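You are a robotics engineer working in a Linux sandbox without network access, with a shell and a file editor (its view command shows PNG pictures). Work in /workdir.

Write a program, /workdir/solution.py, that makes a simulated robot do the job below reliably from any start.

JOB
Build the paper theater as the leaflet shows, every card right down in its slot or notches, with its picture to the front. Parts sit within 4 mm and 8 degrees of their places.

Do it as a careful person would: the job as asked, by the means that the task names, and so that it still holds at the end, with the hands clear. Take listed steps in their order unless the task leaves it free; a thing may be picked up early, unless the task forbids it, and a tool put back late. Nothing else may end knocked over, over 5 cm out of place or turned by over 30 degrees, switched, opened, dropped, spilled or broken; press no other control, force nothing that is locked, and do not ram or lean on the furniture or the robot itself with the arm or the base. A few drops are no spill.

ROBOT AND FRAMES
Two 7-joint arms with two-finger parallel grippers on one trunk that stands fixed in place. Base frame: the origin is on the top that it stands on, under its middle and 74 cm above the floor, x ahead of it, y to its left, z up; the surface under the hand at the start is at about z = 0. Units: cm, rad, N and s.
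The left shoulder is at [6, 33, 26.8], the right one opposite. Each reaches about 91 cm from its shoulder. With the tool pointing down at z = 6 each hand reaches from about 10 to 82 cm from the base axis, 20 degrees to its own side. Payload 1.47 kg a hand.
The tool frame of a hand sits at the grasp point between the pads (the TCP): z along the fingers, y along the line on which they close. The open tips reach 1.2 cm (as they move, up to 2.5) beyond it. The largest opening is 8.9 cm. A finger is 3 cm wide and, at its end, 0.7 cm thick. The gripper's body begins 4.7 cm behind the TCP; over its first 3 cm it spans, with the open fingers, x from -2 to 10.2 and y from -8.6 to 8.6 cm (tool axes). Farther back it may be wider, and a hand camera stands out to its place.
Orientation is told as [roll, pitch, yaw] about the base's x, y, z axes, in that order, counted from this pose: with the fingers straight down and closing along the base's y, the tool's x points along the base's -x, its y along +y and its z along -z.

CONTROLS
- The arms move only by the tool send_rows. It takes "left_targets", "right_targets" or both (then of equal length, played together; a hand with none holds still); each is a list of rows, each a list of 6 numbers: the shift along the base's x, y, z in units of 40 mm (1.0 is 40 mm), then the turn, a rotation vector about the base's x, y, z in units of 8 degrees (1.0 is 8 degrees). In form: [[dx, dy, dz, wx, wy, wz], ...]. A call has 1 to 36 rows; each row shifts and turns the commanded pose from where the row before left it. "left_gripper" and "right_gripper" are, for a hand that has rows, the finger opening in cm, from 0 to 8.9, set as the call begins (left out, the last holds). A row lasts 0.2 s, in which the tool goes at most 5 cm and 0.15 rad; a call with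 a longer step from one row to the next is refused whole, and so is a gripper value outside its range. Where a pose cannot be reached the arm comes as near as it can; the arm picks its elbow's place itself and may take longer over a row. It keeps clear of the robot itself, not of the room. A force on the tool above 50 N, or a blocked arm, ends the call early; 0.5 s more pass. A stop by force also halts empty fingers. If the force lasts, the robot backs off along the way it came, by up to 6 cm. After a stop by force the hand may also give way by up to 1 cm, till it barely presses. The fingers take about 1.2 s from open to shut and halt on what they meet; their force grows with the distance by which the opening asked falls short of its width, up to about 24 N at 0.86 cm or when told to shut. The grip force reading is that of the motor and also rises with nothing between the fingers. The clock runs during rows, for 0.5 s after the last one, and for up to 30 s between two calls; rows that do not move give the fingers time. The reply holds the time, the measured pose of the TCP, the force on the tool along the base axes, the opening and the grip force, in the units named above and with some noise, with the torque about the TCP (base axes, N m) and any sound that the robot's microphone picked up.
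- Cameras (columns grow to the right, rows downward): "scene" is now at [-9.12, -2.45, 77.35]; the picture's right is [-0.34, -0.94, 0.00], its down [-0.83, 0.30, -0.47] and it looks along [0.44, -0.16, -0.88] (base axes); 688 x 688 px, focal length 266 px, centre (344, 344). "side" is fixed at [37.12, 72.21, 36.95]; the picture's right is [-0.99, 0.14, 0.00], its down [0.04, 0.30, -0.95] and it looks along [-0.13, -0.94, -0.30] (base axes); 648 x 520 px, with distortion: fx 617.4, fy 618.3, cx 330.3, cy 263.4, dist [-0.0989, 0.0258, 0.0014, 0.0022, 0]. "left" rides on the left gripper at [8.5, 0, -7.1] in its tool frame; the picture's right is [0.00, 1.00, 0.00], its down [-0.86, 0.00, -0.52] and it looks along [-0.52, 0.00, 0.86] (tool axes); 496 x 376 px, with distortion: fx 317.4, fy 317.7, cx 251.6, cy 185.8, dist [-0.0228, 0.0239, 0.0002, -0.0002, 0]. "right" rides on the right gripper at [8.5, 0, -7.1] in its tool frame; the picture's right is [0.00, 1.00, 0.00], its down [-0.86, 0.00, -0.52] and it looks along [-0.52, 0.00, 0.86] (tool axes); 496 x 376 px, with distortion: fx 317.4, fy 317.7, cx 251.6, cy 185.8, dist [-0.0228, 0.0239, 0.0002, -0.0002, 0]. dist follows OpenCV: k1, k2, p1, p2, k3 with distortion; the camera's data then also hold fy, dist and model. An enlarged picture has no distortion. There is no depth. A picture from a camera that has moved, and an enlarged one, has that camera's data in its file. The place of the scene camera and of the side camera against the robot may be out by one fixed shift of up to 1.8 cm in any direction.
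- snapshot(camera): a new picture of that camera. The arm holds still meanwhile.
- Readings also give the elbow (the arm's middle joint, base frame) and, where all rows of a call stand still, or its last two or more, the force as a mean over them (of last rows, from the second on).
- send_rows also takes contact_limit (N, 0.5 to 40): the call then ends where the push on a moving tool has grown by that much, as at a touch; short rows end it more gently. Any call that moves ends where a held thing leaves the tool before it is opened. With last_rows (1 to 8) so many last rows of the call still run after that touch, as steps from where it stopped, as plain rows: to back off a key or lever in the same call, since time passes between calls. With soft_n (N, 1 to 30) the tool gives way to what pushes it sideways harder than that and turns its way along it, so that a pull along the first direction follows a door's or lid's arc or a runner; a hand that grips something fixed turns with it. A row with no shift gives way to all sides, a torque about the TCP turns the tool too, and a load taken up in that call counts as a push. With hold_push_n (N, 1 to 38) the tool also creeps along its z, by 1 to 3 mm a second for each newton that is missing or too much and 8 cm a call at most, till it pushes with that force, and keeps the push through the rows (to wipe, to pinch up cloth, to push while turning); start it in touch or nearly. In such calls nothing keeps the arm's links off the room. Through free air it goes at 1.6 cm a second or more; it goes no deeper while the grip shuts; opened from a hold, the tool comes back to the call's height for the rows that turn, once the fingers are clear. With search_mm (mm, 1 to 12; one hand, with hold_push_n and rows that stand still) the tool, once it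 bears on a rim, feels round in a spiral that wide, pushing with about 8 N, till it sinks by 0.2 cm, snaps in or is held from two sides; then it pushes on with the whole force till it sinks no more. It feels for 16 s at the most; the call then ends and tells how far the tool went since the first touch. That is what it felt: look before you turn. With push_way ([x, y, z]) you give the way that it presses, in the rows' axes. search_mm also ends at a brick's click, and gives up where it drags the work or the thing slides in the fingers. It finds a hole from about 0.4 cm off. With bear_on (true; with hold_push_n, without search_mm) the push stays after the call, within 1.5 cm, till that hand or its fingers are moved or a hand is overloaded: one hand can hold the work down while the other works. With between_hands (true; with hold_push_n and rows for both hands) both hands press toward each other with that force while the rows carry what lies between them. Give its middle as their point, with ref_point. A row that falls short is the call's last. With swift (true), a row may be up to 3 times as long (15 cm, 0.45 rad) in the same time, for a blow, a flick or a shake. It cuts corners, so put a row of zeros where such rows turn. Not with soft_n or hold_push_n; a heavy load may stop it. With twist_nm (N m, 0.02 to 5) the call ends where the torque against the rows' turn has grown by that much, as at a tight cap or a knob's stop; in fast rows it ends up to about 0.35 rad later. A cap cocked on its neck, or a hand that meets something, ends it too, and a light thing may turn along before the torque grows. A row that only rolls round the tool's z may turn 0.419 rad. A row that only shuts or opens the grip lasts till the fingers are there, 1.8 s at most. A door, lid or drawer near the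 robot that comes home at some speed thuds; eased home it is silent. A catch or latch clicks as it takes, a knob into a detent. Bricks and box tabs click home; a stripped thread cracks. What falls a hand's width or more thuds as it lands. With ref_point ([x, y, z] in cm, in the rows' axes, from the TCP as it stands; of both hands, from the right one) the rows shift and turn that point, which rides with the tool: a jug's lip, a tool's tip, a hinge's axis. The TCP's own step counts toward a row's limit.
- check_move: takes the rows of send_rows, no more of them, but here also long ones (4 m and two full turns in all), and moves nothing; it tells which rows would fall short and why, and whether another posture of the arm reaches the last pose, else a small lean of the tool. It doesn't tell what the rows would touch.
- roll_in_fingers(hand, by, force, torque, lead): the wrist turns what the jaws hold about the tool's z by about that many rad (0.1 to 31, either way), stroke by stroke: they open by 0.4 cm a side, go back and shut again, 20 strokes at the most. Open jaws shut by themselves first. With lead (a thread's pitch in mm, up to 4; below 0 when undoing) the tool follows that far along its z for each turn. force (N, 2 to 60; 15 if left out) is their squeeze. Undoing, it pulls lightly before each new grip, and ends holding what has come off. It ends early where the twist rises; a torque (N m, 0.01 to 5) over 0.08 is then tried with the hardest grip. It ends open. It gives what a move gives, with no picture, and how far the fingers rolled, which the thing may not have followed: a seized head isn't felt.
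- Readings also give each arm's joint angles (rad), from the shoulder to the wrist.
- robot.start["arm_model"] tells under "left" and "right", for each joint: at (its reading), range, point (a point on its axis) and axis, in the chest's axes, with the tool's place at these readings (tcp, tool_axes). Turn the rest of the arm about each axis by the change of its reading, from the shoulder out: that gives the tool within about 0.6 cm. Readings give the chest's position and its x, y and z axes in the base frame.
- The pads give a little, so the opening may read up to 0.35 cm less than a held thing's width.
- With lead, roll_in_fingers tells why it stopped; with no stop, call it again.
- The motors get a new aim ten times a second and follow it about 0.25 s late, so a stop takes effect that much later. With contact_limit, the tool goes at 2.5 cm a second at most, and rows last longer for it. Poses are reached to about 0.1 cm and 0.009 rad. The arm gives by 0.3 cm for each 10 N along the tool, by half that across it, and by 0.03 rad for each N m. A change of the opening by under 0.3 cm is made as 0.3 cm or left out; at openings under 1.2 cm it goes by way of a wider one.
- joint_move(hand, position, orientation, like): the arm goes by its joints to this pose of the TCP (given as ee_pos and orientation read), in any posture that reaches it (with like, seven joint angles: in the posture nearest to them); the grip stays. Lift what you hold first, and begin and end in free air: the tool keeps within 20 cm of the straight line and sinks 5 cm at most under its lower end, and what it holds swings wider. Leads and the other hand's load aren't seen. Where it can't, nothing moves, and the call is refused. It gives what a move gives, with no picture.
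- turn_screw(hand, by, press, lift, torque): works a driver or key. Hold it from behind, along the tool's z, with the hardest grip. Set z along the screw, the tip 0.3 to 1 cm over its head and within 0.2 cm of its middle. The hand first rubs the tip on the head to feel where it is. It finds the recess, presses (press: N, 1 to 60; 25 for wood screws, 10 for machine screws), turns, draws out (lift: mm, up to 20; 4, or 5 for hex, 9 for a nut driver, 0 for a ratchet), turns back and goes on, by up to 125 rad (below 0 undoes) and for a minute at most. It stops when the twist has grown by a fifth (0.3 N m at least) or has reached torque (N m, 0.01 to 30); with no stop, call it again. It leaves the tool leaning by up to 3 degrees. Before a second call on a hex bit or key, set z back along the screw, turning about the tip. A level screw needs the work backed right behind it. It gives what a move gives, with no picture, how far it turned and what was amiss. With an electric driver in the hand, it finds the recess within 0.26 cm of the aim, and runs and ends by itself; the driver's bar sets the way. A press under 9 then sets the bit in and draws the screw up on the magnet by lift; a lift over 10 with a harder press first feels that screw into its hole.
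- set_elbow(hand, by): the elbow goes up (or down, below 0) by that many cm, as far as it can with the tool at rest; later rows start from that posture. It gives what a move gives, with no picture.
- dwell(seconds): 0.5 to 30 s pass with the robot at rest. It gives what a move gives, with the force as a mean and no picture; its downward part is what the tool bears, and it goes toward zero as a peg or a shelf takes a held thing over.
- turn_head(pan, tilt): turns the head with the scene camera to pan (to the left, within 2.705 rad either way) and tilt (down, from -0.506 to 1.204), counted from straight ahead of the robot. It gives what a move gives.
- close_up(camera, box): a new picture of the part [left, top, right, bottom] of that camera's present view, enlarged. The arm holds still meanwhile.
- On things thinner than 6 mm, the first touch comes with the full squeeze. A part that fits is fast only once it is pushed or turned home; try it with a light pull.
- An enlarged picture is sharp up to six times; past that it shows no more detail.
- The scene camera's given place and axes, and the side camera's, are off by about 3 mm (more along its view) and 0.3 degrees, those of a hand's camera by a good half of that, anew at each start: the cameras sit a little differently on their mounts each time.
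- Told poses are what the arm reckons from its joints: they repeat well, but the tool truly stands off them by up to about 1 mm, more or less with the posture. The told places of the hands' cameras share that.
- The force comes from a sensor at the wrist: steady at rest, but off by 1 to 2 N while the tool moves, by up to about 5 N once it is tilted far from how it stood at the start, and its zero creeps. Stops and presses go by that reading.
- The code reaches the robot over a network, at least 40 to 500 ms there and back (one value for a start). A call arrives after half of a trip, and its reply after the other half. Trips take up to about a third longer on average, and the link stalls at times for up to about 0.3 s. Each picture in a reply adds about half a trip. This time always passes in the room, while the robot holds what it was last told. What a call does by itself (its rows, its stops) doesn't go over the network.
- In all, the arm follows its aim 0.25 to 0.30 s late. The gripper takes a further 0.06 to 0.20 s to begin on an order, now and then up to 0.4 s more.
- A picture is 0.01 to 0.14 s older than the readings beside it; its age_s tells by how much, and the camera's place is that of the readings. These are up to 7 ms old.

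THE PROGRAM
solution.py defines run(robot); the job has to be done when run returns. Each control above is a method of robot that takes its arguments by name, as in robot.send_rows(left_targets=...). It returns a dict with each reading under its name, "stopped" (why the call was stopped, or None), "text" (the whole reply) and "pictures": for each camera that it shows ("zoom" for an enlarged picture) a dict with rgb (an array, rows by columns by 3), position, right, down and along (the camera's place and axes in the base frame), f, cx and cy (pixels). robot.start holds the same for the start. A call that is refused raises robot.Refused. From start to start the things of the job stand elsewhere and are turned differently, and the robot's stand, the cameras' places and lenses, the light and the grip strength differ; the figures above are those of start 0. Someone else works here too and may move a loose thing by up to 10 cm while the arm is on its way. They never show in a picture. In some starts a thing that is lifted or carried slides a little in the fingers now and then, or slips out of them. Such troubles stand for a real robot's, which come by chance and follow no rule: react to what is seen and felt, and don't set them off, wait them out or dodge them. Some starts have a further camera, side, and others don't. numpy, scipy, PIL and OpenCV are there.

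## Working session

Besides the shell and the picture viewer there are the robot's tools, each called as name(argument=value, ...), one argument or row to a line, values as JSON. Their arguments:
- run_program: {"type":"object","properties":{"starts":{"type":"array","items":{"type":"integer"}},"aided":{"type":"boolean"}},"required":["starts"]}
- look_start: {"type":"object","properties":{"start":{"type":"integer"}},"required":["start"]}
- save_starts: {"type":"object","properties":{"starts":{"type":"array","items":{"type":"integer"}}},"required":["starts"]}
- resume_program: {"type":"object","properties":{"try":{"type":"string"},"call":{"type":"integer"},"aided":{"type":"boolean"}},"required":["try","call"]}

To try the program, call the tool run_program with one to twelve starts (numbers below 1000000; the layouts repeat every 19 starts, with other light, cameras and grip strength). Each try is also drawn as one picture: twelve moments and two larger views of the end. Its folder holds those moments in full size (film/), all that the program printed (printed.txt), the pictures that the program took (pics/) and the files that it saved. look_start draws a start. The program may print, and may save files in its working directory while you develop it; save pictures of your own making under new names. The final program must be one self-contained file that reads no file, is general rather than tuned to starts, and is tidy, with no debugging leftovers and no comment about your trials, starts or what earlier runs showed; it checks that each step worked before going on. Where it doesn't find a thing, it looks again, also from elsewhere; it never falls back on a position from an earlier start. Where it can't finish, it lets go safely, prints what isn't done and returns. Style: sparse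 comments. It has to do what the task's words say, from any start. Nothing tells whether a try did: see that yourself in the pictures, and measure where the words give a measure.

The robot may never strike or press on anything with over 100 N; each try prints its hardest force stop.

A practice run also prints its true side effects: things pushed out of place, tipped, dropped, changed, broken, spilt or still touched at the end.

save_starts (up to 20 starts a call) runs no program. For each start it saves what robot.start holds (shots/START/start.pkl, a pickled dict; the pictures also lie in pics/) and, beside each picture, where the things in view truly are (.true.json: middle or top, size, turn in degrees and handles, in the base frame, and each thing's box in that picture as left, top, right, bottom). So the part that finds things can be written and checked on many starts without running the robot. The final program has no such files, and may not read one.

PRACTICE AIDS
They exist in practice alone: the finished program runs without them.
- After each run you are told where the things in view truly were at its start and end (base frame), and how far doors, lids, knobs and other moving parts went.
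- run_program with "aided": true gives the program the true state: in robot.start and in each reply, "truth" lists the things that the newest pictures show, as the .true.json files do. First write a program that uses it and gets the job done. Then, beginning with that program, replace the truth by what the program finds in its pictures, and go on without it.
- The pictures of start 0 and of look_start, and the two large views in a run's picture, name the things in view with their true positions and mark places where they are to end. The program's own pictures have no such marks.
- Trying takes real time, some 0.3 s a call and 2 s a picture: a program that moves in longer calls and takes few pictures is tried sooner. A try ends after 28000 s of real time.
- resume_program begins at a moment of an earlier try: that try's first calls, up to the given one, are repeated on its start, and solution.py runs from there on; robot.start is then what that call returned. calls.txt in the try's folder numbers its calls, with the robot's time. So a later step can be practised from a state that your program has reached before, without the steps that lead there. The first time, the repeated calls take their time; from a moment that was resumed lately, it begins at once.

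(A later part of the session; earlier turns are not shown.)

View /tmp/m.png

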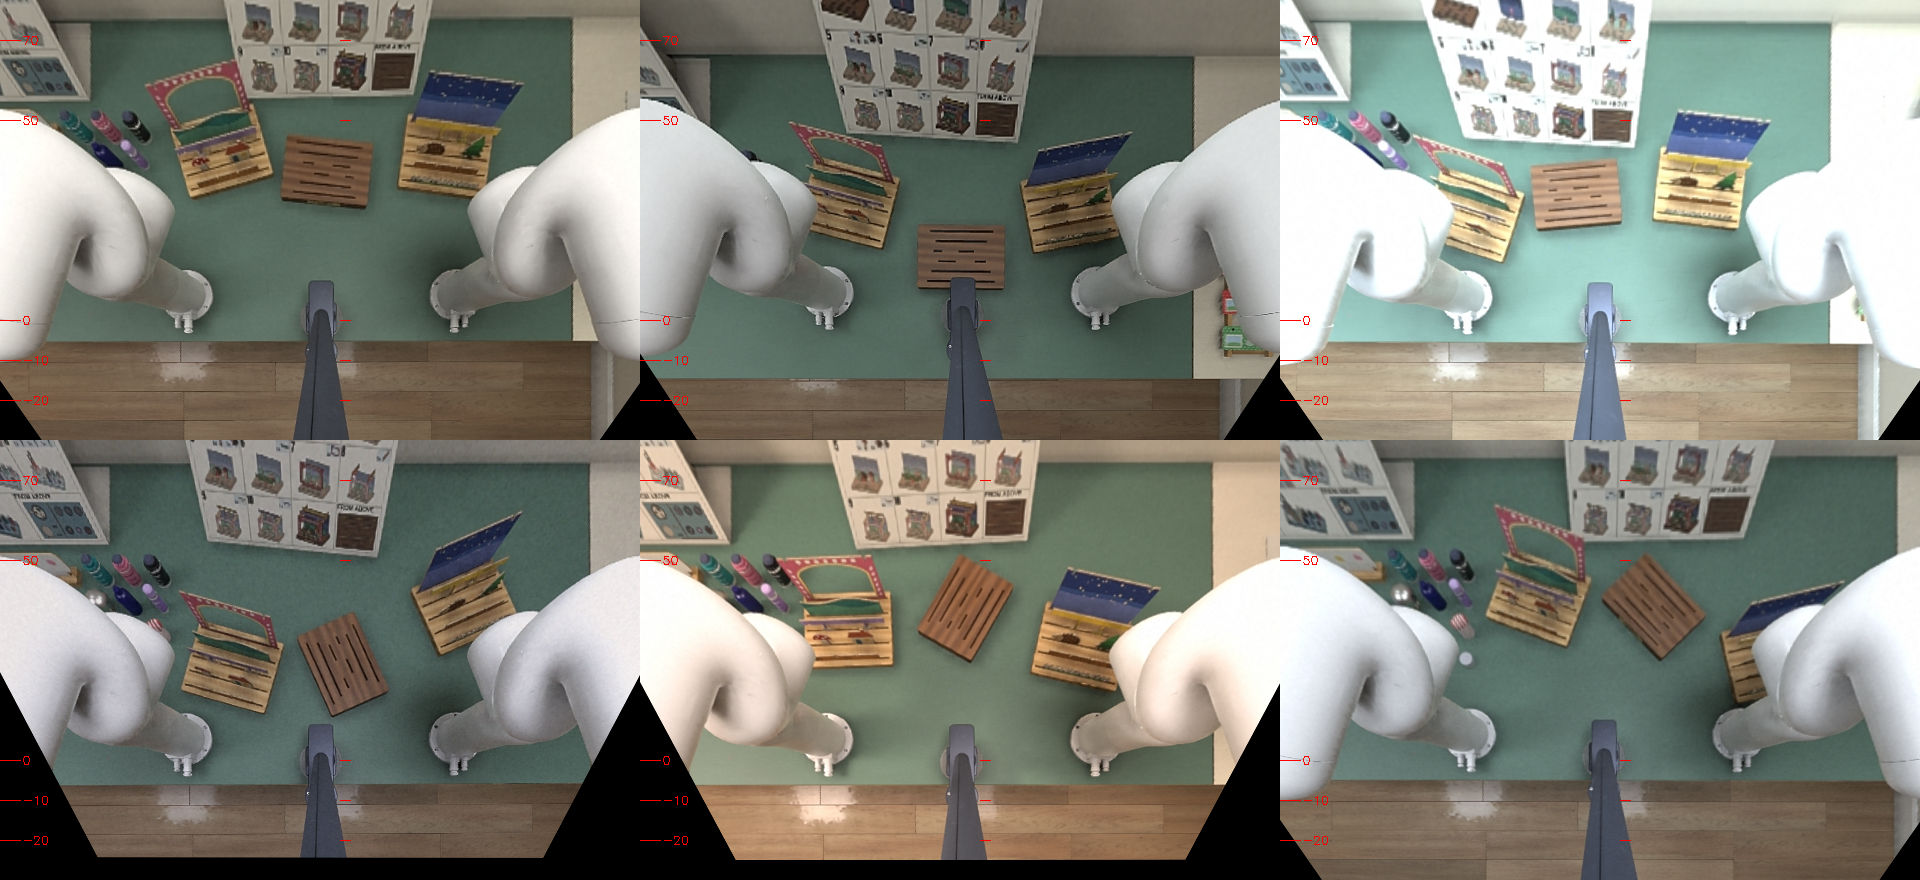

